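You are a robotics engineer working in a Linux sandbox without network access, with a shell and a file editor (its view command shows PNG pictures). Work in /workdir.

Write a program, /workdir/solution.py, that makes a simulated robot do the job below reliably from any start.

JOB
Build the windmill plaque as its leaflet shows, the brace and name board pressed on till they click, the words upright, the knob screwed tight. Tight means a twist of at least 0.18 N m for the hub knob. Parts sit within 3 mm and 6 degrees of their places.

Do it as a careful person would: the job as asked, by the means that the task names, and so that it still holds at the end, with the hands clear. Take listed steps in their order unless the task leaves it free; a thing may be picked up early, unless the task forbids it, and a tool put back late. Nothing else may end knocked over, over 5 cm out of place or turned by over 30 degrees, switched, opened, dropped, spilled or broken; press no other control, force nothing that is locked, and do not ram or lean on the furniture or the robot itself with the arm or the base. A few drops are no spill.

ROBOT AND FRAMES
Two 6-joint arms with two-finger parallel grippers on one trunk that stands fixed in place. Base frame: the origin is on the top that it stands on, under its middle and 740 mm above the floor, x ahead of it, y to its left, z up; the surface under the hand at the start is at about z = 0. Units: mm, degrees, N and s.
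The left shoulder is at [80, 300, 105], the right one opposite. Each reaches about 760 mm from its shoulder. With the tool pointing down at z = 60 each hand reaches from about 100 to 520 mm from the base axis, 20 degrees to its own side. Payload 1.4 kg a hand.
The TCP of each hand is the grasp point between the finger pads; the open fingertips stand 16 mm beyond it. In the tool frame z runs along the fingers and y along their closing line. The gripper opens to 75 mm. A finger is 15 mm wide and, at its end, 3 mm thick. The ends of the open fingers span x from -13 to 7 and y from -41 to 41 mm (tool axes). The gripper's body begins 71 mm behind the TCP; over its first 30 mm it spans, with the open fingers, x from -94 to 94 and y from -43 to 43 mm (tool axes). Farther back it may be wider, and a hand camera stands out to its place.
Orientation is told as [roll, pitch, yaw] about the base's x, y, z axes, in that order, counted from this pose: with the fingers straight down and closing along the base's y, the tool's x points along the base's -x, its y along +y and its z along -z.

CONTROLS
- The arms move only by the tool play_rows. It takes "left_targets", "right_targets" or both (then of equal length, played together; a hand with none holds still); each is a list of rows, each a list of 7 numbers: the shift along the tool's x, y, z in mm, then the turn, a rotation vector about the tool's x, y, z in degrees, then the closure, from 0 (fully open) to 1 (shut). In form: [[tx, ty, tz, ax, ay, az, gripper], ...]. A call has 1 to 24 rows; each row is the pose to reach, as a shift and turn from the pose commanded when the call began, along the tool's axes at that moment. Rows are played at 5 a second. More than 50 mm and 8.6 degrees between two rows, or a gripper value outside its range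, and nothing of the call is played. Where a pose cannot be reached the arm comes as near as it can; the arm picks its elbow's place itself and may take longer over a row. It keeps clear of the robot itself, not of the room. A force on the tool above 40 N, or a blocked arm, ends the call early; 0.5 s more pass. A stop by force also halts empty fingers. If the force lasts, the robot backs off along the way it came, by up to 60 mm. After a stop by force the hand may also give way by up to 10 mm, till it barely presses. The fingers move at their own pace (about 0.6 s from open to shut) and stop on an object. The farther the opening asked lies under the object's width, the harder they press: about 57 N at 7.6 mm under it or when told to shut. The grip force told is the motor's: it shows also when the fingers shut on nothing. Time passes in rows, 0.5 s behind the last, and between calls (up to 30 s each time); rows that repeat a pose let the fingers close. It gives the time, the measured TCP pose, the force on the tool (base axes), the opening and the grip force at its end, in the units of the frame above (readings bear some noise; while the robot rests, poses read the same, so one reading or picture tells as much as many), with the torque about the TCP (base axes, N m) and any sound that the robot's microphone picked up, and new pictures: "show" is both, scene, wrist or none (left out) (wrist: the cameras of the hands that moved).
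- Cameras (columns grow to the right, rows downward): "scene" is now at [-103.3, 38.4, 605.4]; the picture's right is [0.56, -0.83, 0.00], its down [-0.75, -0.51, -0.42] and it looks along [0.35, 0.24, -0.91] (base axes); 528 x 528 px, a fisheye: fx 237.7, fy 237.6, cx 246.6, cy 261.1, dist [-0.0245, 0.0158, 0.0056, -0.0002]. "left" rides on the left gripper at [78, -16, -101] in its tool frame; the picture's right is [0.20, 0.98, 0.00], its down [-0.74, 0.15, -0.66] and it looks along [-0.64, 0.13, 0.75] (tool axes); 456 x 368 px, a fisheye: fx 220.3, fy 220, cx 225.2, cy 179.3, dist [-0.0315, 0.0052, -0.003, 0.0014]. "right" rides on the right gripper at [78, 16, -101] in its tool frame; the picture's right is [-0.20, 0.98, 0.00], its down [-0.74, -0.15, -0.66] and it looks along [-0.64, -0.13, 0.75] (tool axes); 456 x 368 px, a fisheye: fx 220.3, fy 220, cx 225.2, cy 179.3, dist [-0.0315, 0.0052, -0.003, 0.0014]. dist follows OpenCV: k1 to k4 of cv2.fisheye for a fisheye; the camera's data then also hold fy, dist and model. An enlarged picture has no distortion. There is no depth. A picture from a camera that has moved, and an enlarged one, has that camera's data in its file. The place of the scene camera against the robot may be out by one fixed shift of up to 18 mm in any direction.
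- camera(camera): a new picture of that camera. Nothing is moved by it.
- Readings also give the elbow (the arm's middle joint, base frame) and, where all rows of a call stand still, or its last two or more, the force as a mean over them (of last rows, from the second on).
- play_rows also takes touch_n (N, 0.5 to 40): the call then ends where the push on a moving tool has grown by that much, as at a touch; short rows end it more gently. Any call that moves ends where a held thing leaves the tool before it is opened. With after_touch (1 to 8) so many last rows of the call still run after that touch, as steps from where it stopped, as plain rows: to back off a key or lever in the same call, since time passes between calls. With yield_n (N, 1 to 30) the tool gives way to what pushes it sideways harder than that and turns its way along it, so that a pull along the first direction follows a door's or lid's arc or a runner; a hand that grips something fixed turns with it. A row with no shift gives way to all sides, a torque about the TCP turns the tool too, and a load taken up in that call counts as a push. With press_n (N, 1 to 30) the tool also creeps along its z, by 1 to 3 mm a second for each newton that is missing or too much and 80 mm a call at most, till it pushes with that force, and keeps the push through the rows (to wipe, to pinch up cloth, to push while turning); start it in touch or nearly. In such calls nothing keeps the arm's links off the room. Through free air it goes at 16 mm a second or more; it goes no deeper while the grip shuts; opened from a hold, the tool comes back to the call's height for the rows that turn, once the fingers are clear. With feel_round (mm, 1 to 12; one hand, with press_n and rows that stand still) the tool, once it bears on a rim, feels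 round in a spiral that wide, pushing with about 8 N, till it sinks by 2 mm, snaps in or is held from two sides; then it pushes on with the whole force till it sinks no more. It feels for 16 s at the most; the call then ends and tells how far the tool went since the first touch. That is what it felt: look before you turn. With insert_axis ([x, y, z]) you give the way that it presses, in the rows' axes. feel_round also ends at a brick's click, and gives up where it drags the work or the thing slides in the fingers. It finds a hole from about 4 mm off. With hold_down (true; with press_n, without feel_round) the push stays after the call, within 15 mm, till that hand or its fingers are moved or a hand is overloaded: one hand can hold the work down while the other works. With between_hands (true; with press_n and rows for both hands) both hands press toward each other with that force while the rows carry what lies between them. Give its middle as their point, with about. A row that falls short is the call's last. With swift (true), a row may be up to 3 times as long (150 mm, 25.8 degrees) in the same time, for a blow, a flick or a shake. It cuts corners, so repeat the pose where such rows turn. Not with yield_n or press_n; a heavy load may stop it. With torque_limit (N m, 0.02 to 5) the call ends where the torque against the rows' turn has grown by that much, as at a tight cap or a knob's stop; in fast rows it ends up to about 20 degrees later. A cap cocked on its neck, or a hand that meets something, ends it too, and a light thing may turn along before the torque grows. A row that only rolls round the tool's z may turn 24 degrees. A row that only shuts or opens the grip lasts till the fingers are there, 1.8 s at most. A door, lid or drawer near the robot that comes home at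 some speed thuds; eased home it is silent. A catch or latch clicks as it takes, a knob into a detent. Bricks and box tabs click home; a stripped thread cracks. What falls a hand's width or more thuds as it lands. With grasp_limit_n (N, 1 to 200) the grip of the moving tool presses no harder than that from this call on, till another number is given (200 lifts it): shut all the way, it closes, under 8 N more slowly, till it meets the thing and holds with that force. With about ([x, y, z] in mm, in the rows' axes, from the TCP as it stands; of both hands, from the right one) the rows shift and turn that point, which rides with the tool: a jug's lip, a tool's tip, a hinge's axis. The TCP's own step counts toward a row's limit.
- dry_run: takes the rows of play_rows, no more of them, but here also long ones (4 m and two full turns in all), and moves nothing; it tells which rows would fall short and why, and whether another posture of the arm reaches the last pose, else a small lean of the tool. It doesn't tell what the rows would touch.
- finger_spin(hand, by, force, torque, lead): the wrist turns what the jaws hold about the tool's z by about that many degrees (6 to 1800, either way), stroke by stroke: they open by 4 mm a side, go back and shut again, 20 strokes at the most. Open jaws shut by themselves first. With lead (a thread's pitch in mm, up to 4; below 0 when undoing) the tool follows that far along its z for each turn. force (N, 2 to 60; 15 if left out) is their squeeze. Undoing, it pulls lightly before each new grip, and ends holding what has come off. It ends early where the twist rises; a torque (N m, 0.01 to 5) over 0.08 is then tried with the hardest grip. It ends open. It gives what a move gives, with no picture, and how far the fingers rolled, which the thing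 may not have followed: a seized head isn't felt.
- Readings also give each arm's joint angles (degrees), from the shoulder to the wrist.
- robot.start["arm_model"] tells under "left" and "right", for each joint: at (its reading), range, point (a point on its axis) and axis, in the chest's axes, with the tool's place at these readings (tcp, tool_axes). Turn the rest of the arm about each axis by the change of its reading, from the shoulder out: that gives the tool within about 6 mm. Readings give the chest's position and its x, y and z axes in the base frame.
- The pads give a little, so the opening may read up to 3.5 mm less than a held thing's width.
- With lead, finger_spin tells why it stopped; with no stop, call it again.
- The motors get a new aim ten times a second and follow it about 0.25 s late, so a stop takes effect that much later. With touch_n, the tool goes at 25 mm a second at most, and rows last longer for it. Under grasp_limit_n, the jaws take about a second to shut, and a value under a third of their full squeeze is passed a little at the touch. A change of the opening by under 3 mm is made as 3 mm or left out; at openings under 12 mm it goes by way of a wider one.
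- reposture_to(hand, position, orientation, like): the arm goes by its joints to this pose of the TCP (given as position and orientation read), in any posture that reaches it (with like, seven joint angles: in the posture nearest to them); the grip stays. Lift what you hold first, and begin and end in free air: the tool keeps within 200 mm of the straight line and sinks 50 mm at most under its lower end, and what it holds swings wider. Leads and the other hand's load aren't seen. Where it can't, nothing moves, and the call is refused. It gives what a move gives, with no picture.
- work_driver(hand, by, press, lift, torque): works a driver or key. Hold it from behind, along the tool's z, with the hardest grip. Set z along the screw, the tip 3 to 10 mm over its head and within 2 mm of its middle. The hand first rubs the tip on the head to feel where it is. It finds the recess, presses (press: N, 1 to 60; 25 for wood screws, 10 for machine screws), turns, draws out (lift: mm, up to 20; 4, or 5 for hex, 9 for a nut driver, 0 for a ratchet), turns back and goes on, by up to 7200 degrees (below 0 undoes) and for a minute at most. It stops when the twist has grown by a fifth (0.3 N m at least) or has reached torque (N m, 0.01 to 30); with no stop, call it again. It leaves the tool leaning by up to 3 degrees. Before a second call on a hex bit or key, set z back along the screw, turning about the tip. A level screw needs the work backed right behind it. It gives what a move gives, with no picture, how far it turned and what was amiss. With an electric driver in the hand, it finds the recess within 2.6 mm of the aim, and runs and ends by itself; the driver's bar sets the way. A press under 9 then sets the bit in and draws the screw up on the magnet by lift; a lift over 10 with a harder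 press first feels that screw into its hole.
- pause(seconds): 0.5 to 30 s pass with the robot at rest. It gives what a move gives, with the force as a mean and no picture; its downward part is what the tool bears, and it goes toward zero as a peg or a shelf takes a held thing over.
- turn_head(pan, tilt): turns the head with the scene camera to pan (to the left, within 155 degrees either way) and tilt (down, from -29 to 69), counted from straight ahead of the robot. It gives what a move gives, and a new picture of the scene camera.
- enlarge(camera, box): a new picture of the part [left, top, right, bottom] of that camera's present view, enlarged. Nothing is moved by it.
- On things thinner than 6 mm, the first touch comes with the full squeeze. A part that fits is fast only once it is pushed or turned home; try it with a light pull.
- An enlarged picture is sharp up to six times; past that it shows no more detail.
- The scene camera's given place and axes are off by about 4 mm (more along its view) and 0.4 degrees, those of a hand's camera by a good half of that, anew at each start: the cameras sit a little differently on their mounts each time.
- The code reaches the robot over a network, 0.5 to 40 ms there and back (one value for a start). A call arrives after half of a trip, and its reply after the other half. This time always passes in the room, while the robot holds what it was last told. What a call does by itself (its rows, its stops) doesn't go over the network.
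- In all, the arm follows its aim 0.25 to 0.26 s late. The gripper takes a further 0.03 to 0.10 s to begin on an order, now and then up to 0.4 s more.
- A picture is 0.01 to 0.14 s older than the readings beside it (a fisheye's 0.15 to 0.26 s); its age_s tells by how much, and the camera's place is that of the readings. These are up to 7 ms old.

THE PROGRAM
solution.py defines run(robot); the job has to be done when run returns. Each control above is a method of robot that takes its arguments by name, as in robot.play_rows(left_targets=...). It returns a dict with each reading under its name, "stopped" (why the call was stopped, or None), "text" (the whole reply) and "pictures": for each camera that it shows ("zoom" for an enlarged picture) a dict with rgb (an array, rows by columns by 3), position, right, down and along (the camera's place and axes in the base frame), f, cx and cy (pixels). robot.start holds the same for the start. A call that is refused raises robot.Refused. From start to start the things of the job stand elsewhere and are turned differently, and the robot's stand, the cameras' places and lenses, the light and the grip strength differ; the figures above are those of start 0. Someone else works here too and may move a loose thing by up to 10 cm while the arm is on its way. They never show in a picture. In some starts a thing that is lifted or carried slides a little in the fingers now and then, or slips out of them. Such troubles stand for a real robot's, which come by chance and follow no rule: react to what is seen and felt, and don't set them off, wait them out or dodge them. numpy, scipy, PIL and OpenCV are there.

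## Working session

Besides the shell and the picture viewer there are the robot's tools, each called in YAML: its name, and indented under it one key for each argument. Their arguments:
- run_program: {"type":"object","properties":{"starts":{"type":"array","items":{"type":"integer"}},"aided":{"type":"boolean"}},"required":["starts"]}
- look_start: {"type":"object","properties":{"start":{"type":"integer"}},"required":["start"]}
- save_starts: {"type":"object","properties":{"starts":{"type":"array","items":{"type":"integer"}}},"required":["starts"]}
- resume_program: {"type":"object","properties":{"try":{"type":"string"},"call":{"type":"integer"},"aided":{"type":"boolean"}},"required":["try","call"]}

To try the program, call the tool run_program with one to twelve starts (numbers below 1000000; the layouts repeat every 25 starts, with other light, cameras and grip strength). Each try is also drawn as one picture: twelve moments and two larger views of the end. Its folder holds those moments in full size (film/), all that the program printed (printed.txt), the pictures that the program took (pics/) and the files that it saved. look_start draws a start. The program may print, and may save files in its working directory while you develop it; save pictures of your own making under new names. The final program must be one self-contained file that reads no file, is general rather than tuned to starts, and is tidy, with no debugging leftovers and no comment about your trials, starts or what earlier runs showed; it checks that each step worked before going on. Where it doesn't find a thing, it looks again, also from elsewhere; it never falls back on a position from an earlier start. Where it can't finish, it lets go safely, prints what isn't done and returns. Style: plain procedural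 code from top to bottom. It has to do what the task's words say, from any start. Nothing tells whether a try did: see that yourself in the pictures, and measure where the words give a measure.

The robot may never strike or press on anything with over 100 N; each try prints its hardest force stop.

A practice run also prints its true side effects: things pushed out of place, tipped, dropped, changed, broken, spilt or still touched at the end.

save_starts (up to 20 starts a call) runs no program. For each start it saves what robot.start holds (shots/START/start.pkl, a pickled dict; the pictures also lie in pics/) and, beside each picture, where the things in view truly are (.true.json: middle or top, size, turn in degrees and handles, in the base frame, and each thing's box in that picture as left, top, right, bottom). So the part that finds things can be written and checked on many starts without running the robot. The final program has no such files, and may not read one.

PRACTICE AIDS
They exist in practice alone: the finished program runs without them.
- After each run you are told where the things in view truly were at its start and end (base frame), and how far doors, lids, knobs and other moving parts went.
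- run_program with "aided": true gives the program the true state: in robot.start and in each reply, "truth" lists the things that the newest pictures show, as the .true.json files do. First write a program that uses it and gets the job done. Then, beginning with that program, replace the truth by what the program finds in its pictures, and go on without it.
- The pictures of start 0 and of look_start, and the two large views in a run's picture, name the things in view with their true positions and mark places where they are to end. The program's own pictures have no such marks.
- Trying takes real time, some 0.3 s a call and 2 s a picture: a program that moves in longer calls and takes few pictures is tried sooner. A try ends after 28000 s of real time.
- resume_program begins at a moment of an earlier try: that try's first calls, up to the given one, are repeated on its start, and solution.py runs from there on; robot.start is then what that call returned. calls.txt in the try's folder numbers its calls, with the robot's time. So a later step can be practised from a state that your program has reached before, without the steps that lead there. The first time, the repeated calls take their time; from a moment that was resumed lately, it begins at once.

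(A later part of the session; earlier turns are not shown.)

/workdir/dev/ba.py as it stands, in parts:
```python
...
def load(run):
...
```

```bash
cd /workdir/dev && ./lg 034_start12 592 700 | head -90; for r in ../runs/029* ../runs/030* ../runs/034*; do echo $r; grep -h -B0 -A6 "down -3.00" $r/log.txt | grep -E "down -3|sail|off seat" | grep -B1 -A1 "load .* sail" | sed 's/  */ /g' | paste -s | sed 's/\t--\t/\n/g' | sed 's/\t\[[0-9]*\] down/\n&/g' | cut -c1-230; done | head -150
```

```text
[592] verify silver sail 142 0.61 [0.25 -0.6 0.01 0.04 -0.38 -0.61]
[592] plan silver sail [10.3] [299.22 -302.74 9. ] right direct
[595] examined silver sail [299.66 -302.04 9.03] -88.30 0.02 289 0.83 [0. -0.17 -0.16 0.06 -0. 0. ]
[595] ends silver sail 0.99
[595] plan silver sail [4.3] [299.66 -302.04 9.03] right direct
[599] examined silver sail [299.73 -301.98 9.05] -88.33 0.02 321 0.85 [0.03 -0.11 -0.16 0.05 0.01 0. ]
[599] ends silver sail 0.99
[604] examined silver sail [299.63 -302.08 9.05] -88.25 0.01 356 0.87 [0. -0.05 -0.12 0.03 -0. 0. ]
[604] ends silver sail 0.98
[605] picked silver sail [0.03 0.75 -1.96 0.2 -0.24 -0.03] 9.20
[609] load silver sail [(229, 0.71), (245, 0.58)] [-0.3 0.13 1.81 0.23 -3.26 0.33]
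[609] wheel [-0.31 -0.02 0.28 0.01 -0.02 1.59] 263 0.64
[609] off seat [0.84 1.22 32.02 2.33 -2.78 -0.18]
[612] load silver sail [(237, 0.66), (234, 0.95)] [-0.92 0.13 3.7 -0.8 -3.65 0.11]
[612] wheel [-0.49 -0.13 0.47 0.02 -0.01 1.7 ] 293 0.60
[612] off seat [-0.26 -0.38 12.92 0.85 0.67 -0.17]
[613] try [0. 0.] [-0.02 -0.33]
[616] stirred [-0.99 -1.06 4.48] [2.3, 0.4, 1.2]
[617] down 1.00 [-1.31 -1.04 3.24] [3.8, 3.1, 9.1]
[618] down -3.00 [-1.26 -1.14 1.72] [3.3, 2.0, 12.4]
[620] load silver sail [(235, 0.93)] [-0.24 0.02 0.73 -0.01 -1.91 0.15]
[620] wheel [0. 0. 0. 0. 0. 1.7] 288 0.52
[620] off seat [-1.97 -1.57 1.99 1.36 -1.56 -0.26]
[626] verify silver sail 292 0.85 [-1.29 -1.44 -0.36 2.94 -2.31 -0.42]
[629] dry right [225.74 167.62 27.58] every row is in reach
[630] dry right [223.14 168.3 27.58] every row is in reach
[631] dry right [221.24 170.2 27.58] every row is in reach
[632] dry right [228.33 168.32 27.58] every row is in reach
[633] dry right [220.54 172.79 27.58] every row is in reach
[634] dry right [227.62 172.81 26.99] every row is in reach
[635] dry right [226.99 172.07 28.37] every row is in reach
[636] dry right [230.22 170.22 27.57] every row is in reach
[636] plan cover [7.6] [225.71 172.8 8.99] right direct
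[639] examined cover [225.87 172.56 9.04] -0.20 0.02 204 0.82 [-0.02 0.1 -0.1 -0.02 -0.01 -0.01]
[639] ends cover 0.97
[640] dry right [225.85 167.37 27.62] every row is in reach
[641] dry right [223.26 168.08 27.62] every row is in reach
[642] dry right [221.37 169.98 27.62] every row is in reach
[643] dry right [228.45 168.06 27.62] every row is in reach
[644] dry right [220.68 172.57 27.62] every row is in reach
[645] dry right [227.77 172.55 27.04] every row is in reach
[646] dry right [227.14 171.82 28.41] every row is in reach
[646] plan cover [1.6] [225.87 172.56 9.04] right direct
[650] examined cover [225.86 172.58 9.04] -0.35 0.02 232 0.84 [0.02 0.07 -0.05 -0.02 0.01 -0. ]
[650] ends cover 0.96
[655] examined cover [225.95 172.61 9.04] -0.45 0.03 263 0.77 [0.04 0.05 0.02 -0.02 0.02 -0. ]
[655] ends cover 0.93
[656] picked cover [-0.21 -0.08 1.91 -0.12 0.1 0.14] 54.00
[660] load cover [(184, 0.78), (183, 0.83)] [0.16 -0.01 -0.24 -0.35 -0.39 0.14]
[660] off seat [2.3 1.28 46.48 0.56 0.57 -0.5 ]
[663] load cover [(185, 0.76), (187, 0.79)] [0.12 0.01 -0.18 -0.37 -0.42 0.17]
[663] off seat [-0.86 0.05 28.22 0.48 0.06 0.07]
[667] try [0. 0.] [0.3 -0.16]
[670] stirred [0.92 -0.53 18.74] [-0.3, 0.4, -1.5]
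[671] down 12.75 [0.57 -0.37 14.22] [0.1, 1.1, 1.8]
[672] down 7.50 [-0.01 -1.02 8.02] [1.7, 1.0, 1.9]
[673] down 2.25 [0.23 0.09 4.93] [3.0, 1.5, 7.3]
[674] down -3.00 [1.39 0.37 2.4 ] [-0.9, -0.9, 9.7]
[676] load cover [(183, 0.79), (197, 0.5)] [0.46 -0.01 -0.27 -0.16 3.12 0.04]
[676] off seat [0.59 1.16 3.43 -2.73 0.63 0.26]
[682] verify cover 192 0.61 [1.18 1.25 1.66 -3.39 3.52 -0.12]
[682] TROUBLE the cover does not sit right
[685] plan cover [10.5] [371.71 -100.23 73.66] right direct
[688] examined cover [371.71 -100.23 25. ] 0.58 0.00 0 0.00 [0. 0. 0. 0. 0. 0.]
[688] ends cover 0.10
[688] TROUBLE the cover is not where it was seen
[691] hunt cover 0 [158. 496.54] 2.47
[692] dry left [158. 496.54 159. ] every row is in reach
[695] hunt cover 0 [281. 496.54] 2.60
[696] dry left [261.54 479.23 156.72] every row is in reach
[698] hunt cover 0 [536. -82.46] 1.80
../runs/029_start1
[299] down -3.00 [-0.03 0.23 -1.49] [4.3, 3.0, 6.5] 	[301] load red sail [(9, np.float64(0.76)), (9, np.float64(0.77))] [-0.08 0.13 -0.03 -0.03 -0.02 0.08]	[301] off seat [ 0.53 1.31 -0.76 0.08 -0.02 2.1 ]
	[342] down -3.00 [-0.21 -0.12 -1.95] [-2.3, -2.6, 0.2] 	[344] load red sail [(3, np.float64(0.54)), (3, np.float64(0.82))] [ 0.23 0.18 -1.64 -0.68 0.01 -0.39]	[344] off seat [ 0.65 0.66 -1.56 0.33 0.22 -0.92]
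	[383] down -3.00 [-0.06 0.82 -1.32] [1.4, 1.1, 5.2] 	[385] load red sail [(267, np.float64(0.93))] [-0.36 0.3 -0.64 -0.56 -0.28 0.32]	[385] off seat [-0.07 -0.07 -0.68 0.45 0.11 -0.16]
	[514] down -3.00 [ 0.86 -1.14 -1.82] [1.8, 2.6, 2.5] 	[516] load red sail [(265, np.float64(0.92))] [-0.37 0.17 -0.07 -0.21 -0.33 0.21]	[516] off seat [-0.79 0.41 -1.22 0.05 -0.16 0.16]
	[561] down -3.00 [ 0.61 -0.34 -0.98] [4.7, 3.3, 5.7] 	[563] load silver sail [(2, np.float64(0.87)), (2, np.float64(0.92))] [-0.33 -0.05 -0.27 0.05 -0.42 0.02]	[563] off seat [ 0.05 -0.57 -0.64 -0.06 -0.29 -0.5 ]
	[596] down -3.00 [ 1.03 -0.07 -1.9 ] [2.7, 2.6, 5.9] 	[598] load silver sail [(268, np.float64(0.81))] [-0.33 0.15 0.04 -0.28 -0.15 0.19]	[598] off seat [-0.83 1.82 -1.48 0.55 0.02 -2.93]
	[633] down -3.00 [-1.24 1. -1.34] [2.6, 3.1, 3.6] 	[635] load silver sail [(15, np.float64(0.95))] [-0.56 -0.07 -0.15 -0.02 0.15 0.08]	[635] off seat [ 0.32 0.13 -1.1 0.2 -0.24 -0.53]
	[686] down -3.00 [-1.27 0.56 -1.02] [4.6, 4.1, 7.9] 	[688] load silver sail [(240, np.float64(0.82))] [-0.49 0.01 0.23 -0.05 -0.39 0.21]	[688] off seat [-1.12 0.33 -1.05 0.17 0.51 -0.45]
../runs/029_start2
[326] down -3.00 [ 0.49 0.54 -1.57] [0.1, -0.6, 1.7] 	[328] load red sail [(251, np.float64(0.91))] [-0.09 0.19 -0.42 -0.3 0.08 0.37]	[328] off seat [ 0.72 0.89 -0.82 0.32 0.16 -1.01]
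	[369] down -3.00 [-0.13 -0.27 -2.03] [-4.1, -2.0, 0.8] 	[371] load red sail [(4, np.float64(0.95)), (16, np.float64(0.97))] [-0.55 -0.06 -0.25 -0. -0.05 0.03]	[371] off seat [-0.05 -0.11 -1.47 -0.25 0.07 0.29]
	[435] down -3.00 [-0.45 0.64 -1.17] [0.5, 0.8, 1.1] 	[437] load red sail [(17, np.float64(0.97))] [-0.23 -0.04 -0.1 0. 0.04 -0.04]	[437] off seat [-0.02 0.32 -1.17 0.28 -0.26 0.32]
	[503] down -3.00 [ 0.07 0.98 -1.82] [4.3, 2.3, 5.9] 	[505] load red sail [(6, np.float64(0.91)), (7, np.float64(0.89))] [0.03 0.09 0.03 0. 0.09 0.01]	[505] off seat [ 0.03 -0.64 -0.19 -0.06 -0.53 -1.2 ]
	[546] down -3.00 [-0.23 -0.17 -2.26] [3.1, 2.6, 5.5] 	[548] load silver sail [(16, np.float64(0.96))] [-0.6 -0.11 -0.28 0.01 -0.12 0.19]	[548] off seat [ 0.57 0.46 -1.42 -0.02 0.09 -0.77]
	[581] down -3.00 [ 0.02 -0.41 -1.71] [1.7, 0.8, 0.8] 	[583] load silver sail [(17, np.float64(0.97))] [-0.58 -0.04 -0.35 0.04 -0.33 0.06]	[583] off seat [ 0.6 -0.88 -1.08 -0.25 -0.02 0.26]
	[616] down -3.00 [-0.14 0.24 -2.22] [0.6, 0.6, 3.1] 	[618] load silver sail [(245, np.float64(0.89))] [-0.26 0.04 -0.08 -0.03 0.04 0.26]	[618] off seat [ 1.12 -0.16 -2.06 0.24 -0.36 1.16]
	[652] down -3.00 [ 0.7 0.43 -1.65] [2.1, 1.3, 3.8] 	[654] load silver sail [(3, np.float64(0.74)), (3, np.float64(0.76))] [-0.68 -0.05 -0.14 0.04 0.27 0.07]	[654] off seat [ 1.18 0.29 -0.61 0.04 -0.52 -0.86]
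../runs/029_start5
[279] down -3.00 [ 0.23 -0.56 -1.61] [4.5, 3.8, 6.9] 	[281] load red sail [(16, np.float64(0.95))] [-0.15 0.02 -0.13 0.03 -0.12 0.06]	[281] off seat [-0.2 -0.17 -1.04 0.04 -0.25 0.24]
	[321] down -3.00 [ 0.45 -0.07 -1.57] [0.0, 0.5, 2.9] 	[323] load red sail [(248, np.float64(0.92))] [ 0.1 0.15 -0.48 -0.29 -0.01 0.15]	[323] off seat [ 0.98 -0.25 -0.86 0.33 0.03 -0.14]
	[367] down -3.00 [ 0.18 -0.6 -2.09] [1.5, 1.0, 3.6] 	[369] load red sail [(3, np.float64(0.92)), (5, np.float64(0.85))] [-0.14 -0.05 -0.35 0.05 -0.77 -0.04]	[369] off seat [ 0.74 -0.77 -1.44 0. -0.73 -0.27]
	[400] down -3.00 [ 0.68 -0. -1.55] [-2.3, -1.5, 2.8] 	[402] load red sail [(250, np.float64(0.92))] [ 0.16 0.14 -0.52 -0.04 -0.13 0.18]	[402] off seat [ 0.01 0.8 -0.81 -0.13 -0.23 -0.37]
	[435] down -3.00 [ 0.11 0.32 -1.58] [2.5, 0.0, 3.5] 	[437] load silver sail [(15, np.float64(0.98))] [-0.62 -0.05 -0.35 0.02 -0.24 0.04]	[437] off seat [-0.69 -0.37 -1.47 -0.08 0.02 -0.85]
	[478] down -3.00 [-0.59 -0.57 -1.97] [1.9, 2.1, 2.5] 	[480] load silver sail [(17, np.float64(0.94))] [-0.52 -0.08 -0.2 0.01 0.04 0.06]	[480] off seat [-0.8 0.69 -1.41 0.16 0.33 -0.1 ]
	[511] down -3.00 [ 0.22 0.43 -2.2 ] [1.5, 1.0, 3.6] 	[513] load silver sail [(246, np.float64(0.9))] [-0.13 0.1 -0.19 0.01 0.28 0.22]	[513] off seat [ 1.51 0.08 -2.29 0.39 -0.64 1.43]
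	[550] down -3.00 [0.35 0.28 2.53] [-0.6, -0.3, 11.5] 	[552] load silver sail [(12, np.float64(0.76)), (46, np.float64(0.53))] [ 0.18 0.08 0.09 -0.04 0.19 0.09]	[552] off seat [ 0.25 -0.67 4.37 0.13 -0.09 -0.6 ]
	[562] down -3.00 [-0.18 0.53 1.75] [-2.3, -1.8, 13.7] 	[564] load silver sail [(6, np.float64(0.62)), (33, np.float64(0.53))] [ 0.19 0.05 0.15 -0.07 0.69 -0. ]	[564] off seat [-0.02 -1. 4.09 0.66 -0.86 -0.24]
	[574] down -3.00 [1.18 0.26 1.82] [-2.9, -1.5, 12.3] 	[576] load silver sail [(7, np.float64(0.7)), (16, np.float64(0.6))] [ 0.13 0. 0.21 -0.12 1.62 0.01]	[576] off seat [ 2.23 3.14 4.12 0.61 -0.36 -0.03]
	[586] down -3.00 [-0.27 -0.76 0.12] [-0.2, -0.3, 8.5] 	[588] load silver sail [(10, np.float64(0.65)), (10, np.float64(0.68))] [ 0.14 0.07 0.23 -0.08 1.64 -0.05]	[588] off seat [-1.08 -1.95 1.77 0.14 -0.23 -0.65]
../runs/029_start7
[308] down -3.00 [ 0.6 -0.16 -1.62] [2.6, 1.7, 0.2] 	[310] load red sail [(5, np.float64(0.86)), (5, np.float64(0.89))] [-0.44 -0.15 -0.11 -0.07 0.23 -0.06]	[310] off seat [ 1.69 -1.16 -1.53 -0.03 0.19 -0.8 ]
	[342] down -3.00 [-0.05 1.24 -1.73] [4.0, 3.0, 6.2] 	[344] load red sail [(245, np.float64(0.91))] [-0.01 0.15 -0.41 -0.26 0.06 0.29]	[344] off seat [ 1. -0.42 -0.97 -0.04 0.23 0.86]
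	[386] down -3.00 [-1.56 1.31 -2.09] [5.0, 2.9, 4.7] 	[388] load red sail [(2, np.float64(0.72)), (2, np.float64(0.54))] [-0.33 -0.01 0.05 -0.03 0.48 0.06]	[388] off seat [ 0.04 0.4 -1.06 0.47 0.13 -0.41]
	[459] down -3.00 [ 1.07 0.76 -1.95] [3.7, 5.1, 8.3] 	[461] load red sail [(243, np.float64(0.91))] [ 0.11 0.18 -0.31 -0.12 -0.14 0.25]	[461] off seat [-0.98 0.04 -0.86 0.62 -0.52 -1.25]
	[496] down -3.00 [-0.02 -0.68 -1.15] [5.3, 3.9, 5.8] 	[498] load silver sail [(3, np.float64(0.54)), (1, np.float64(0.96))] [ 0.73 -0.06 -0.9 0.37 -3.43 -0.03]	[498] off seat [ 0.57 -1.26 -0.48 0.14 -0.08 -1.62]
	[540] down -3.00 [ 0.06 0.73 -1.65] [2.9, 4.7, 4.8] 	[542] load silver sail [(4, np.float64(0.96)), (15, np.float64(0.96))] [-0.58 0.01 -0.22 0.06 0.02 -0.05]	[542] off seat [-0.59 0.57 -1.19 0.2 0.01 0.46]
	[574] down -3.00 [-0.86 0.54 -1.94] [3.3, 2.1, 2.9] 	[576] load silver sail [(245, np.float64(0.88))] [-0.31 0.1 0.01 -0.08 -0.08 0.2 ]	[576] off seat [ 0.79 -0.03 -1.73 -0.22 -0.41 1.32]
	[620] down -3.00 [ 0.4 -0.02 -1.64] [1.8, 0.7, 4.3] 	[622] load silver sail [(13, np.float64(0.97))] [-0.42 0.01 -0.07 0. 0.19 0.06]	[622] off seat [-0.13 0.07 -1.04 -0.21 -0.16 -0.29]
../runs/030_start0
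[280] down -3.00 [ 1.19 -0.34 -3.48] [1.0, 1.0, 0.8] 	[282] load red sail [(13, np.float64(0.76)), (14, np.float64(0.88))] [-0.01 0.25 -0.11 0.05 -0. 0.48]	[282] off seat [ 1.45 0.41 -3.26 0.02 -0.23 0.01]
	[315] down -3.00 [-0.73 -1.39 -1.76] [0.2, 0.5, 0.6] 	[317] load red sail [(12, np.float64(0.94))] [ 0.1 -0.01 -0.2 -0.05 -0.47 0.21]	[317] off seat [ 0.13 -1.23 -1.69 -0.22 0.04 -0.45]
	[359] down -3.00 [-1.07 0.08 -2.14] [1.4, -0.1, 3.1] 	[361] load red sail [(2, np.float64(0.81)), (5, np.float64(0.66))] [-0.28 -0. -0.11 -0.02 0.01 0.06]	[361] off seat [-0.19 0.04 -1.24 0.44 -0.13 -0.33]
	[419] down -3.00 [ 0.35 0.41 -1.31] [1.6, -0.2, 3.3] 	[421] load red sail [(248, np.float64(0.86))] [ 0.24 -0. -0.79 -0.54 -0.69 -0.29]	[421] off seat [ 0.08 -0.16 -0.99 -0.02 0.01 0.94]
	[453] down -3.00 [-0.73 0.25 -1.75] [3.1, 0.1, 5.9] 	[455] load silver sail [(5, np.float64(0.81)), (16, np.float64(0.92))] [-0.28 0.04 -0.14 -0. 0. 0.12]	[455] off seat [ 1.28 -0.08 -1.15 -0.17 -0.45 -1.66]
	[504] down -3.00 [ 1.35 -0.8 -0.29] [4.1, -2.0, 5.2] 	[506] load silver sail [(4, np.float64(0.53)), (4, np.float64(0.73))] [-0.63 -0.2 -0.54 0.06 -1.73 0.32]	[506] off seat [ 0.92 -0.04 0.33 -0.29 -0.45 0.6 ]
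	[568] down -3.00 [-0.29 -1.11 -1.82] [2.0, -0.5, 5.0] 	[570] load silver sail [(251, np.float64(0.79)), (252, np.float64(0.8))] [-0.1 -0.09 -0.39 0.03 0.41 0.13]	[570] off seat [ 0.52 0.38 -1.56 -0.37 -0.16 -0.91]
	[607] down -3.00 [-0.1 -0.85 -0.89] [1.8, -1.2, 5.4] 	[609] load silver sail [(1, np.float64(0.85)), (5, np.float64(0.85))] [ 0.65 0.01 0.37 -0.01 0.24 -0.16]	[609] off seat [ 0.14 0.74 -0.28 -0.16 0.13 -0.53]
../runs/030_start14
[295] down -3.00 [ 0.12 0.34 -1.91] [2.5, -1.3, 6.1] 	[297] load red sail [(4, np.float64(0.92)), (3, np.float64(0.92))] [-0.58 -0.06 -0.21 -0.06 0.05 0.12]	[297] off seat [ 0.61 -0.66 -1.37 0.23 -0.42 -0.92]
	[334] down -3.00 [-0.41 -0.26 -1.88] [-0.3, 0.4, 2.2] 	[336] load red sail [(14, np.float64(0.93))] [-0.55 -0.05 -0.08 -0.03 0.24 -0.03]	[336] off seat [ 0.39 0.26 -1.49 -0.1 0.14 0.33]
	[371] down -3.00 [-0.55 0.04 -2.12] [0.3, 1.0, 2.5] 	[373] load red sail [(2, np.float64(0.95)), (2, np.float64(0.92))] [-0.45 -0.06 -0.17 -0.04 -0.02 0.04]	[373] off seat [ 0.26 1.09 -1.7 -0.02 0.12 -0.92]
	[442] down -3.00 [-0.38 -1.65 -1.54] [2.1, 0.8, 8.9] 	[444] load red sail [(243, np.float64(0.9))] [ 0.04 -0.12 -0.22 -0.39 -0.71 -0.22]	[444] off seat [ 0.41 0.8 -0.98 -0.03 -0.18 -1.08]
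	[477] down -3.00 [-0.13 -0.95 -2.42] [2.3, -0.7, 4.5] 	[479] load silver sail [(14, np.float64(0.93))] [-0.45 -0.05 -0.2 -0.05 -0.07 0.04]	[479] off seat [ 1.03 0.55 -1.8 -0.01 0.05 1.63]
	[515] down -3.00 [-0.33 0.51 -1.46] [3.6, 0.5, 5.3] 	[517] load silver sail [(19, np.float64(0.88))] [ 0.18 -0.01 0.23 -0.02 0.29 -0.21]	[517] off seat [ 1.16 -0.39 -0.97 -0.54 -0.07 -1.9 ]
	[552] down -3.00 [-0.98 -0.35 -1.55] [-2.7, -1.2, 5.5] 	[554] load silver sail [(6, np.float64(0.81)), (6, np.float64(0.67))] [-0.6 -0.03 -0.02 -0.02 0.52 -0.02]	[554] off seat [ 0.27 -1.16 -0.94 -0.13 0.19 1.53]
	[620] down -3.00 [ 0.22 -0.11 -1.78] [1.8, 0.5, 4.2] 	[622] load silver sail [(244, np.float64(0.85))] [ 0.04 -0.19 0.17 0.16 0.29 -0. ]	[622] off seat [ 0.59 0.04 -1.62 -0.28 -0.42 -0.63]
../runs/030_start3
[346] down -3.00 [ 0.22 0.25 -1.97] [4.1, -1.1, 1.4] 	[348] load red sail [(1, np.float64(0.99)), (1, np.float64(1.0))] [-0.5 -0.01 -0.13 -0.02 0.17 0.08]	[348] off seat [ 0.91 -0.4 -1.28 -0.03 -0.56 -0.39]
	[401] down -3.00 [ 0.14 -0.09 -2.2 ] [0.1, -1.1, 1.0] 	[403] load red sail [(1, np.float64(0.98)), (1, np.float64(1.0))] [-0.18 0.07 0.12 0.05 0.42 -0.02]	[403] off seat [-0.6 -0.47 -1.98 -0.27 0.06 -1.29]
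	[436] down -3.00 [ 0.23 -0.62 -0.81] [-0.8, 0.4, 7.4] 	[438] load red sail [(284, np.float64(0.91))] [ 0.64 -0.31 1.82 0.42 -3.43 -0.28]	[438] off seat [ 1.28 -0.59 -0.38 -0.38 0.44 0.72]
	[517] down -3.00 [-0.12 0.46 -2.05] [2.9, 0.9, 5.7] 	[519] load red sail [(14, np.float64(0.88))] [-0.35 -0.06 -0.11 -0.06 0.02 0. ]	[519] off seat [-0.64 0.87 -1.33 0.26 0.27 0.56]
	[552] down -3.00 [ 0.92 -0.5 -2.09] [1.4, -0.5, 5.0] 	[554] load silver sail [(2, np.float64(0.93)), (2, np.float64(0.93))] [-0.67 -0.04 -0.11 -0.04 0.32 0.07]	[554] off seat [-0.21 -1.3 -1.71 0.04 -0.12 -1.67]
	[586] down -3.00 [ 0.11 -0.02 -1.54] [2.2, 0.0, 5.6] 	[588] load silver sail [(14, np.float64(0.95))] [-0.22 -0.05 0.11 -0.05 0.37 -0.09]	[588] off seat [ 0.26 0.46 -0.99 0.17 0.47 -0.4 ]
	[629] down -3.00 [ 0.42 -0.25 -1.32] [1.4, -1.3, 3.9] 	[631] load silver sail [(1, np.float64(0.91)), (1, np.float64(1.0))] [-0.46 -0.06 0.04 -0.02 0.42 -0.09]	[631] off seat [ 0.38 -0.11 -1.31 -0.18 -0.2 0.16]
	[707] down -3.00 [ 0.46 0.15 -1.66] [1.6, -1.0, 7.1] 	[709] load silver sail [(241, np.float64(0.83))] [ 0.05 -0.18 -0.18 -0.03 0.21 -0.17]	[709] off seat [ 0.65 -0.24 -1.58 -0.15 -0.12 -0.28]
../runs/030_start4
[292] down -3.00 [ 0. -0.62 -1.26] [2.1, 1.3, 2.8] 	[294] load red sail [(3, np.float64(0.68)), (2, np.float64(0.67))] [-0.35 0. -0.09 -0.01 0.16 0.03]	[294] off seat [-0.32 -0.58 -0.32 -0.11 -0.78 -0.51]
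	[367] down -3.00 [ 0.79 -0.36 -1.22] [1.6, 2.3, 0.7] 	[369] load red sail [(2, np.float64(0.86)), (2, np.float64(0.55))] [-0.03 0.03 0.18 -0.05 0.52 0.03]	[369] off seat [ 1.18 0.22 -1.25 0.11 -0.27 -1.07]
	[407] down -3.00 [-0.03 -0.2 -1.31] [4.7, 2.5, 4.8] 	[409] load red sail [(243, np.float64(0.92))] [-0.27 0.15 -0.55 -0.22 0.29 0.36]	[409] off seat [ 0.68 1.16 -0.93 0.27 0.37 -2.08]
	[450] down -3.00 [-0.05 -0.31 -1.06] [4.4, 3.3, 6.8] 	[452] load red sail [(250, np.float64(0.92))] [ 0.06 0.19 -0.34 -0.09 -0.18 0.33]	[452] off seat [-0.34 0.02 -0.68 -0.02 -0.32 -0.14]
	[495] down -3.00 [-0.68 0.6 -1.68] [1.8, 2.5, 4.7] 	[497] load silver sail [(15, np.float64(0.94))] [-0.41 -0.02 0.16 -0.01 0.67 0.06]	[497] off seat [-0.1 0.74 -1.68 -0.22 -0.5 -0.7 ]
	[531] down -3.00 [ 0.61 -0.32 -1.99] [0.9, 0.1, 1.6] 	[533] load silver sail [(2, np.float64(0.99)), (1, np.float64(1.0))] [-0.11 -0.02 -0.12 0.02 -0.2 0.02]	[533] off seat [ 0.12 0.46 -1.15 0.32 -0.25 0.17]
	[567] down -3.00 [ 0.32 0.64 -1.87] [0.8, 1.0, 2.9] 	[569] load silver sail [(243, np.float64(0.9))] [-0.23 0.09 0. -0.11 0.11 0.34]	[569] off seat [ 0.77 -0.05 -1.64 -0.09 0.11 0.85]
../runs/030_start6

../runs/030_start9
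[299] down -3.00 [-0.88 0.46 -1.56] [3.8, 0.5, 6.4] 	[301] load red sail [(15, np.float64(0.97))] [-0.17 -0.03 -0.07 0. 0.01 0. ]	[301] off seat [-0.07 0.43 -0.94 0.2 0.26 0.38]
	[365] down -3.00 [ 0.83 1.1 -1.92] [1.4, 0.8, 1.7] 	[367] load red sail [(12, np.float64(0.97))] [-0.4 -0.03 0.07 -0.04 0.52 -0.07]	[367] off seat [ 0.05 0.48 -0.04 1.64 0.06 -0.06]
	[406] down -3.00 [-0.35 -0.27 -1.13] [4.5, 1.9, 3.1] 	[408] load red sail [(1, np.float64(0.99)), (1, np.float64(1.0))] [-0.11 -0.01 -0.13 0.03 -0.26 -0. ]	[408] off seat [-0.38 -0.26 -0.17 0.19 -0.83 0.04]
../runs/034_start10

../runs/034_start11
[285] down -3.00 [-0.87 -0.46 -1.72] [0.8, -0.6, 3.5] 	[287] load red sail [(14, np.float64(0.85))] [-0.04 0.03 0.07 0.02 0.3 0.14]	[287] off seat [-0.5 0.35 -1.64 0.28 -0.34 -0.71]
	[395] down -3.00 [-0.33 -0.07 -1.58] [3.3, -1.0, 6.3] 	[397] load red sail [(239, np.float64(0.85))] [-0.2 0.07 -0.47 0.32 -0.59 -0.15]	[397] off seat [ 0.14 0.58 -0.8 0.07 0.01 0.25]
	[494] down -3.00 [0.4 0.84 1.84] [2.8, -1.4, 11.7] 	[496] load red sail [(240, np.float64(0.8))] [-0.35 -0.1 1.27 0.24 -4. 0.06]	[496] off seat [-0.22 2.65 1.92 -3.16 0.2 -0.34]
../runs/034_start12
[320] down -3.00 [ 0.22 -0.67 -1.46] [3.1, 3.7, 5.8] 	[322] load red sail [(14, np.float64(0.99))] [-0.11 -0.03 -0.16 0.04 -0.23 -0.08]	[322] off seat [ 0.47 0. -1.29 -0.09 -0.21 -0.5 ]
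	[362] down -3.00 [ 0.55 0.29 -1.48] [0.9, 0.5, 7.2] 	[364] load red sail [(248, np.float64(0.91))] [ 0.22 0.06 -0.41 -0.02 -0.18 0.21]	[364] off seat [-1.14 -0.03 -1.01 0.18 -0.23 -1.68]
	[395] down -3.00 [-0.39 0.45 -1.35] [1.3, 1.3, 3.6] 	[397] load red sail [(243, np.float64(0.92))] [-0.1 0.17 -0.31 -0.3 -0.31 0.33]	[397] off seat [-0.86 0.66 -0.4 0.47 -0.41 -0.36]
	[475] down -3.00 [-0.3 -0.2 -0.93] [4.8, 2.5, 6.2] 	[477] load red sail [(6, np.float64(0.93)), (6, np.float64(0.8))] [ 0.15 0.04 0.04 -0.01 0.01 -0.02]	[477] off seat [-0.41 -0.86 -0.29 -0.13 -0.51 -0.75]
	[509] down -3.00 [-1.12 -0.24 -2.16] [-0.4, -1.1, 5.3] 	[511] load silver sail [(4, np.float64(0.54)), (4, np.float64(0.67))] [-0.38 -0.36 -0.22 1.63 -0.15 -0.24]	[511] off seat [ 0.6 0.56 -1.58 0.08 -0.38 1.48]
	[545] down -3.00 [-0.53 -0.38 -1.16] [4.3, 2.8, 7.5] 	[547] load silver sail [(4, np.float64(0.88)), (4, np.float64(0.85))] [-0.27 -0.03 -0.22 0.01 -0.29 0.01]	[547] off seat [ 0.3 -0.74 -0.71 0.02 -0.28 -1.32]
	[584] down -3.00 [-0.24 -0.51 -2.22] [-0.1, 1.0, 2.7] 	[586] load silver sail [(15, np.float64(0.94))] [-0.44 -0.21 -0.26 -0.06 -0.07 -0.17]	[586] off seat [ 0.4 0.09 -1.96 0.46 0.39 -0.33]
	[618] down -3.00 [-1.26 -1.14 1.72] [3.3, 2.0, 12.4] 	[620] load silver sail [(235, np.float64(0.93))] [-0.24 0.02 0.73 -0.01 -1.91 0.15]	[620] off seat [-1.97 -1.57 1.99 1.36 -1.56 -0.26]
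../runs/034_start13
[280] down -3.00 [-0.06 -0.49 -1.45] [-1.2, 0.1, 1.6] 	[282] load red sail [(261, np.float64(0.92))] [-0.24 0.21 -0.05 -0.3 0.01 0.28]	[282] off seat [-1.06 0.35 -0.96 -0.52 0.19 -1.42]
	[496] down -3.00 [-0.94 0.71 2.63] [0.7, -1.5, 8.8] 	[498] load red sail [(255, np.float64(0.76)), (252, np.float64(0.89))] [-0.48 -0.31 1.9 0.19 -6.48 -0.46]	[498] off seat [-2.86 -0.09 3.74 -0.29 -2.6 -0.34]
../runs/034_start15
[361] down -3.00 [-0.03 0.61 -1.38] [3.3, 3.5, 3.4] 	[363] load red sail [(14, np.float64(0.98))] [-0.55 0.08 0.05 0.02 0.5 0.08]	[363] off seat [-0.26 0.61 -0.2 0.79 0.24 -0.17]
	[405] down -3.00 [-0.24 0.13 -1.82] [2.8, 1.7, 4.3] 	[407] load red sail [(241, np.float64(0.93))] [ 0.36 0.17 -1.11 -0.15 0.3 0.3 ]	[407] off seat [-0.04 0.11 -1.26 -0.03 -0.29 -0.4 ]
	[439] down -3.00 [ 0.31 -0.45 -1.77] [3.5, 1.6, 7.1] 	[441] load red sail [(3, np.float64(0.79)), (2, np.float64(0.62))] [-0.43 -0. 0.03 -0. 0.49 0.08]	[441] off seat [ 0.73 -0.46 -1.08 0.07 -0.38 -0.12]
../runs/034_start8
[278] down -3.00 [ 0.05 -0.17 -1.94] [0.3, -0.4, 0.5] 	[280] load red sail [(4, np.float64(0.65)), (17, np.float64(0.83))] [ 0.45 0.15 -0.95 -1.14 0.04 -0.19]	[280] off seat [ 1.01 -1.1 -1.38 -0.03 -0.52 -1.66]
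	[328] down -3.00 [-0.25 -1.08 -3.28] [1.1, -0.2, 3.2] 	[330] load red sail [(15, np.float64(0.92))] [ 0.2 0.05 -0.17 -0.01 -0.4 0.29]	[330] off seat [ 0.74 -1.25 -3.26 -0.66 -0.1 0.43]
	[369] down -3.00 [ 0.25 -0.56 -2.43] [1.5, 0.4, 2.1] 	[371] load red sail [(243, np.float64(0.84))] [ 0.15 -0.05 -1.47 -0.99 0.8 -0.57]	[371] off seat [ 0.36 2.21 -2.06 0.07 0.21 -2.69]
	[461] down -3.00 [ 0.14 -0.24 -1.55] [1.8, -1.3, 9.5] 	[463] load red sail [(242, np.float64(0.9))] [-0.11 -0.17 -0.53 -0.61 -0.34 -0.45]	[463] off seat [ 0.44 -0.9 -0.59 -0.23 0. -0.38]
	[499] down -3.00 [-0.07 -0.37 -1.09] [4.7, -1.9, 8.3] 	[501] load silver sail [(13, np.float64(0.93))] [-0.34 -0.11 -0.17 -0.06 -0.13 -0.04]	[501] off seat [ 0.34 0.11 -1. -0.04 -0.2 -0.19]
	[534] down -3.00 [-0.14 0.56 -1.92] [0.0, -0.3, 5.4] 	[536] load silver sail [(2, np.float64(0.96)), (3, np.float64(0.89))] [ 1.06 0.06 0.41 0. 0.02 -0.12]	[536] off seat [ 0.8 0.54 -1.14 0.06 -0.54 -0.83]
	[571] down -3.00 [ 0.28 0.22 -1.32] [0.9, -0.4, 4.5] 	[573] load silver sail [(269, np.float64(0.91))] [-0.04 -0.26 -0.08 -0.04 -0.07 -0.41]	[573] off seat [-0.5 -0.67 -0.76 -0.11 0.28 1.17]
	[660] down -3.00 [-0.39 0.16 -1.58] [-0.7, 0.3, 1.0] 	[662] load silver sail [(14, np.float64(0.87))] [-0.43 -0.07 0.03 -0.06 0.36 -0.13]	[662] off seat [-0.9 -0.14 -1.29 0.2 0.07 -0.57]
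```

```bash
cd /workdir && python3 - <<'P'
import json,glob
for s in range(20):
    f=sorted(glob.glob(f'shots/{s}/pics/*scene*.true.json'))
    t=json.load(open(f[0]))
    if s==0: print(json.dumps(t)[:900])
    L=t if isinstance(t,list) else t.get('things',t)
    print(s,[(x['name'][:12],[round(v) for v in x.get('middle',x.get('top'))],x.get('turn',x.get('turn_deg'))) for x in L if 'plaque' in x['name'] or 'mat' in x['name'] or 'board' in x['name'] and 'name' not in x['name']])
P
for r in runs/029* runs/030* runs/034*; do grep -h "\] plaque" $r/log.txt | head -1 | sed 's/np.float[0-9]*//g;s/  */ /g' | cut -c1-100 | sed "s|^|$r |"; done; grep -h "verify" runs/029*/log.txt runs/030*/log.txt runs/034*/log.txt | grep -E "cover|knob|wheel" | sed 's/  */ /g' | sort -k3,3
```

```text
{"time_s": 0.0, "things": [{"name": "pallet plaque", "centre": [334.0, 199.0, 52.0], "size": [230.0, 300.0, 86.0], "yaw": -91.0, "tilt": 0, "foot_top_z": [9.0, 95.0], "box": [222, 163, 334, 260]}, {"name": "tower leg", "centre": [427.0, 398.0, 15.0], "size": [150.0, 14.0, 12.0], "yaw": -2.0, "tilt": 0, "foot_top_z": [9.0, 21.0], "box": [230, 153, 259, 178]}, {"name": "tower leg", "centre": [512.0, 294.0, 15.0], "size": [150.0, 14.0, 12.0], "yaw": -95.0, "tilt": 0, "foot_top_z": [9.0, 21.0], "box": [265, 153, 301, 175]}, {"name": "slotted wheel", "centre": [506.0, 550.0, 17.0], "size": [164.0, 164.0, 16.0], "yaw": -22.0, "tilt": 0, "foot_top_z": [9.0, 25.0], "box": [232, 137, 245, 153]}, {"name": "red windmill sail", "centre": [173.0, -18.0, 19.0], "size": [90.0, 52.0, 19.0], "yaw": -34.0, "tilt": 0, "foot_top_z": [9.0, 28.0], "box": [305, 266, 338, 290]}, {"name": "silver windmill sail",
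runs/029_start1 [7] plaque [330.99 -33.72] -0.49 0.87 [(0.000106009764), (0.8978307)] 0.60 leaflet [544.55 12.35] 0.
runs/029_start2 [7] plaque [ 347.97 -122.12] 0.73 0.90 [(0.00025235568), (0.9933573)] 0.59 leaflet [ 569.67 -128.34]
runs/029_start5 [7] plaque [ 339.39 -131.64] 0.17 0.91 [(0.0015884605), (0.9980497)] 0.62 leaflet [544.48 -86.88] 0.
runs/029_start7 [7] plaque [334.78 -16.57] 0.26 0.88 [(0.000358576), (0.9892256)] 0.60 leaflet [549.15 -54.47] 0.91
runs/030_start0 [7] plaque [334.96 210.48] -0.91 0.81 [(0.0022671563), (0.98945796)] 0.61 leaflet [551.61 185.82] 0.
runs/030_start14 [7] plaque [282.58 223.76] -0.58 0.80 [(0.00022296234), (0.98200357)] 0.57 leaflet [491.76 219.75] 0
runs/030_start3 [7] plaque [303.02 225.06] 0.19 0.78 [(0.0003645355), (0.98733085)] 0.64 leaflet [507.5 217.17] 0.81
runs/030_start4 [7] plaque [349.87 -65.55] -0.13 0.88 [(2.4189249e-05), (0.9617232)] 0.62 leaflet [567.92 -98.94] 0.
runs/030_start6 [7] plaque [ 322.1 -111.13] 0.73 0.90 [(0.00021706552), (0.9969532)] 0.61 leaflet [ 531.73 -128.99] 
runs/030_start9 [7] plaque [ 316.42 -123.67] 0.26 0.93 [(0.0016475942), (0.9972644)] 0.62 leaflet [ 526.02 -124.01] 
runs/034_start10 [7] plaque [349.04 189.18] -179.27 0.82 [(0.99594545), (0.00028754206)] 0.62 leaflet [542.43 163.2 ]
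runs/034_start11 [7] plaque [309.1 172.42] -0.15 0.86 [(0.0013015971), (0.9954773)] 0.60 leaflet [519.04 149.01] 0.86
runs/034_start12 [7] plaque [ 329.6 -101.5] 0.75 0.91 [(0.0007937496), (0.9966717)] 0.60 leaflet [ 554.66 -114.72] 0.
runs/034_start13 [7] plaque [330.53 -23.17] 0.05 0.87 [(0.0015980303), (0.9963259)] 0.56 leaflet [535.65 30.44] 0.82
runs/034_start15 [7] plaque [ 349.08 -116.35] 0.17 0.90 [(0.000956706), (0.997886)] 0.64 leaflet [ 564.29 -125.21] 0.
runs/034_start8 [7] plaque [303.74 234.04] -0.35 0.79 [(0.0005320571), (0.99560285)] 0.65 leaflet [509.5 222.25] 0.8
[664] verify cover 167 0.92 [ 0.9 -1.16 0.62 -0.08 -0.2 0.01]
[682] verify cover 192 0.61 [ 1.18 1.25 1.66 -3.39 3.52 -0.12]
[705] verify cover 170 0.89 [ 0.15 -0.55 0.5 -0.2 -0.24 -0.05]
[710] verify cover 174 0.91 [-0.28 -0.02 0.24 0.54 -0.31 0.09]
[718] verify cover 165 0.91 [ 0.19 -1.26 0.48 -0.1 -0.29 -0.05]
[747] verify cover 166 0.89 [-0.07 0.79 0.43 -0.17 -0.48 0.07]
[780] verify cover 164 0.91 [ 0.43 -1.3 0.46 -0.04 -0.24 -0.02]
[781] verify cover 170 0.90 [-0.55 -0.47 0.27 -0.14 -0.42 0.08]
[790] verify cover 170 0.90 [ 0.63 -0.2 0.32 0.52 0.31 0.03]
[702] verify knob 121 0.87 [ 0.18 -0.24 -0.37 -0.54 -0.39 0.04]
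[746] verify knob 132 0.79 [ 0.44 -0.07 -0.92 -0.24 -1.07 -0. ]
[748] verify knob 119 0.87 [ 0.48 -0.45 -0.67 -0.32 0.12 -0.09]
[757] verify knob 122 0.85 [ 0.12 -0.11 -0.67 -0.38 -1.06 -0.07]
[819] verify knob 116 0.84 [ 0.64 -0.38 -0.71 -0.23 0.17 0.01]
[821] verify knob 123 0.86 [ 0.39 -0.02 -0.39 -0.58 -1.04 -0.05]
[863] verify knob 121 0.77 [ 0.06 -0.14 -1.01 -0.54 -1.19 -0.05]
[871] verify knob 115 0.83 [ 0.64 -0.41 -0.7 -0.51 0.16 -0.15]
[226] verify wheel 1079 0.74 [-0.09 0.32 0.85 -0.08 -0.03 -0.31]
[240] verify wheel 1131 0.75 [-0.32 -0.18 0.87 -0.09 -0.14 -0.14]
[247] verify wheel 1196 0.71 [ 0.09 0.46 0.43 -0.04 0.04 -0.48]
[249] verify wheel 1031 0.78 [-0.04 0.24 0.83 -0.04 0.01 -0.26]
[251] verify wheel 1120 0.68 [-0.22 -0.34 0.68 -0.11 -0.15 -0. ]
[260] verify wheel 1167 0.82 [ 0.24 -0.15 0.67 -0.01 -0.22 0.17]
[263] verify wheel 1097 0.75 [-0.19 0.67 0.79 -0.11 -0.04 -0.02]
[267] verify wheel 1082 0.80 [ 0.18 0.16 0.73 -0.21 -0.11 0.11]
[268] verify wheel 1024 0.74 [-0.28 0.2 0.73 -0.07 0.01 -0.1 ]
[275] verify wheel 1097 0.76 [-0.42 -0.2 0.82 -0.02 -0.14 -0.29]
[278] verify wheel 1114 0.67 [-0.21 0.54 0.86 -0.2 -0.12 -0.27]
[291] verify wheel 1045 0.81 [-0.49 0.54 0.96 -0.06 0.07 -0.58]
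[316] verify wheel 1120 0.74 [-0.13 -0.23 0.83 -0.11 -0.15 -0.04]
[323] verify wheel 1094 0.74 [-0.11 0.11 0.92 -0.14 -0.04 -0.24]Traceback (most recent call last):
  File "<stdin>", line 7, in <module>
TypeError: 'NoneType' object is not iterable
```

```bash
cd /workdir/dev && ./lg 034_start10 0 400 'TROUBLE|verify|plan |picked|\] plaque|^plaque|hunt' | head -50
```

```text
[7] plaque [349.04 189.18] -179.27 0.82 [0.99594545, 0.00028754206] 0.62 leaflet [542.43 163.2 ] 0.87
[11] camera left [-14.91 -4.47 -1.91 -0.91 -1.51 0.11] plaque 193 0.95
[17] camera right [-5.69 -9.89 -6.89 -3.2 -0.36 1.49] plaque 234 0.88
[21] plan leg [inf, inf, inf, inf] [421.09 331.02 9. ] None relay
[26] camera left [0.07 1.29 -0.74 -0.2 0.01 0.28] plaque 235 0.96
[27] plan leg [inf, inf, inf, inf] [399.73 375.1 8.97] None relay
[30] camera left [0.14 0.12 -0.19 0.02 -0.1 0.05] plaque 159 0.81
[30] plan leg [inf, 3.1] [400.13 375.81 8.98] left direct
[34] camera left [-0.13 1.34 -1.27 -0.23 -0.24 0.05] plaque 136 0.91
[38] camera left [0.08 -0.87 -0.38 -0.02 -0.06 -0.1 ] plaque 130 0.90
[39] picked leg [-0.07 0.06 -0.26 0.07 -0.16 -0.29] 13.10
[43] camera left [-0.23 -0.38 -0.09 0.18 0.18 -0.11] plaque 235 0.95
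[46] camera left [0.24 -0.43 -0.5 0.11 0.06 -0.03] plaque 245 0.96
[55] camera left [0.09 0.63 0.69 0.01 -0.02 0.11] plaque 224 0.95
[61] camera left [-0.04 -0.68 -0.3 -0.04 0.01 -0.11] plaque 300 0.95
[61] verify leg 142 0.91 [1.08 -0.46 -0.49 0.29 0.3 0.25]
[61] plan leg [inf, inf] [421.09 330.62 9. ] None relay
[61] TROUBLE no hand gets at the leg
[64] hunt leg 0 [422. 330.09] 2.72
[66] camera left [-0.23 0.21 0.56 0.02 -0.05 0.15] plaque 134 0.93
[66] plan leg [inf, inf] [421.11 329.78 9.01] None relay
[69] camera left [0.11 -0.72 -0.38 -0.09 0.08 -0.14] plaque 236 0.94
[69] plan leg [inf, inf] [421.09 330.64 9. ] None relay
[69] TROUBLE no hand gets at the leg
[72] hunt leg 0 [473. 498.09] 5.02
[74] camera left [-0.95 0.64 0.56 -0.03 -0.04 0.14] plaque 6 0.68
[74] hunt leg 0 [287. 375.09] 1.69
[76] camera left [0.29 0.53 0.81 -0.04 -0.2 0.03] plaque 138 0.84
[87] plan leg [inf, inf] [421.27 329.84 8.98] None relay
[90] camera left [-0.28 0.17 -0.07 0.03 0.11 0.01] plaque 239 0.94
[95] plan leg [inf, inf] [421.08 330.55 9. ] None relay
[95] TROUBLE no hand gets at the leg
[98] hunt leg 0 [473. 498.09] 5.09
[100] camera left [-0.4 0.06 -0.23 -0.12 0.01 0.06] plaque 5 0.77
[100] hunt leg 0 [476. 330.09] 1.33
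[102] camera left [-0.52 -0.28 -0.16 0.1 -0.04 -0.11] plaque 110 0.95
[106] plan leg [inf, inf] [421.09 330.06 9.03] None relay
[109] camera left [0.3 -0.4 -0.08 -0.02 0.01 -0.12] plaque 234 0.94
[112] plan leg [inf, inf] [421.07 330.58 9. ] None relay
[112] TROUBLE no hand gets at the leg
[115] hunt leg 0 [446. 492.09] 1.86
[117] camera left [-0.19 0.09 0.36 -0.08 -0.09 0.15] plaque 12 0.81
[117] hunt leg 0 [296. 393.09] 1.14
[119] camera left [-0.12 0.58 0.23 -0.04 -0.2 0.04] plaque 117 0.73
[120] plan leg [inf, inf] [421.23 330.04 8.98] None relay
[123] camera left [-0.01 -0.27 -0.07 0.06 0.08 -0.06] plaque 240 0.94
[123] plan leg [inf, inf] [421.07 330.57 9. ] None relay
[123] TROUBLE no hand gets at the leg
[126] hunt leg 0 [449. 456.09] 1.53
[128] camera left [-0.34 -0.23 -0.27 -0.05 -0.01 0.05] plaque 29 0.82
```

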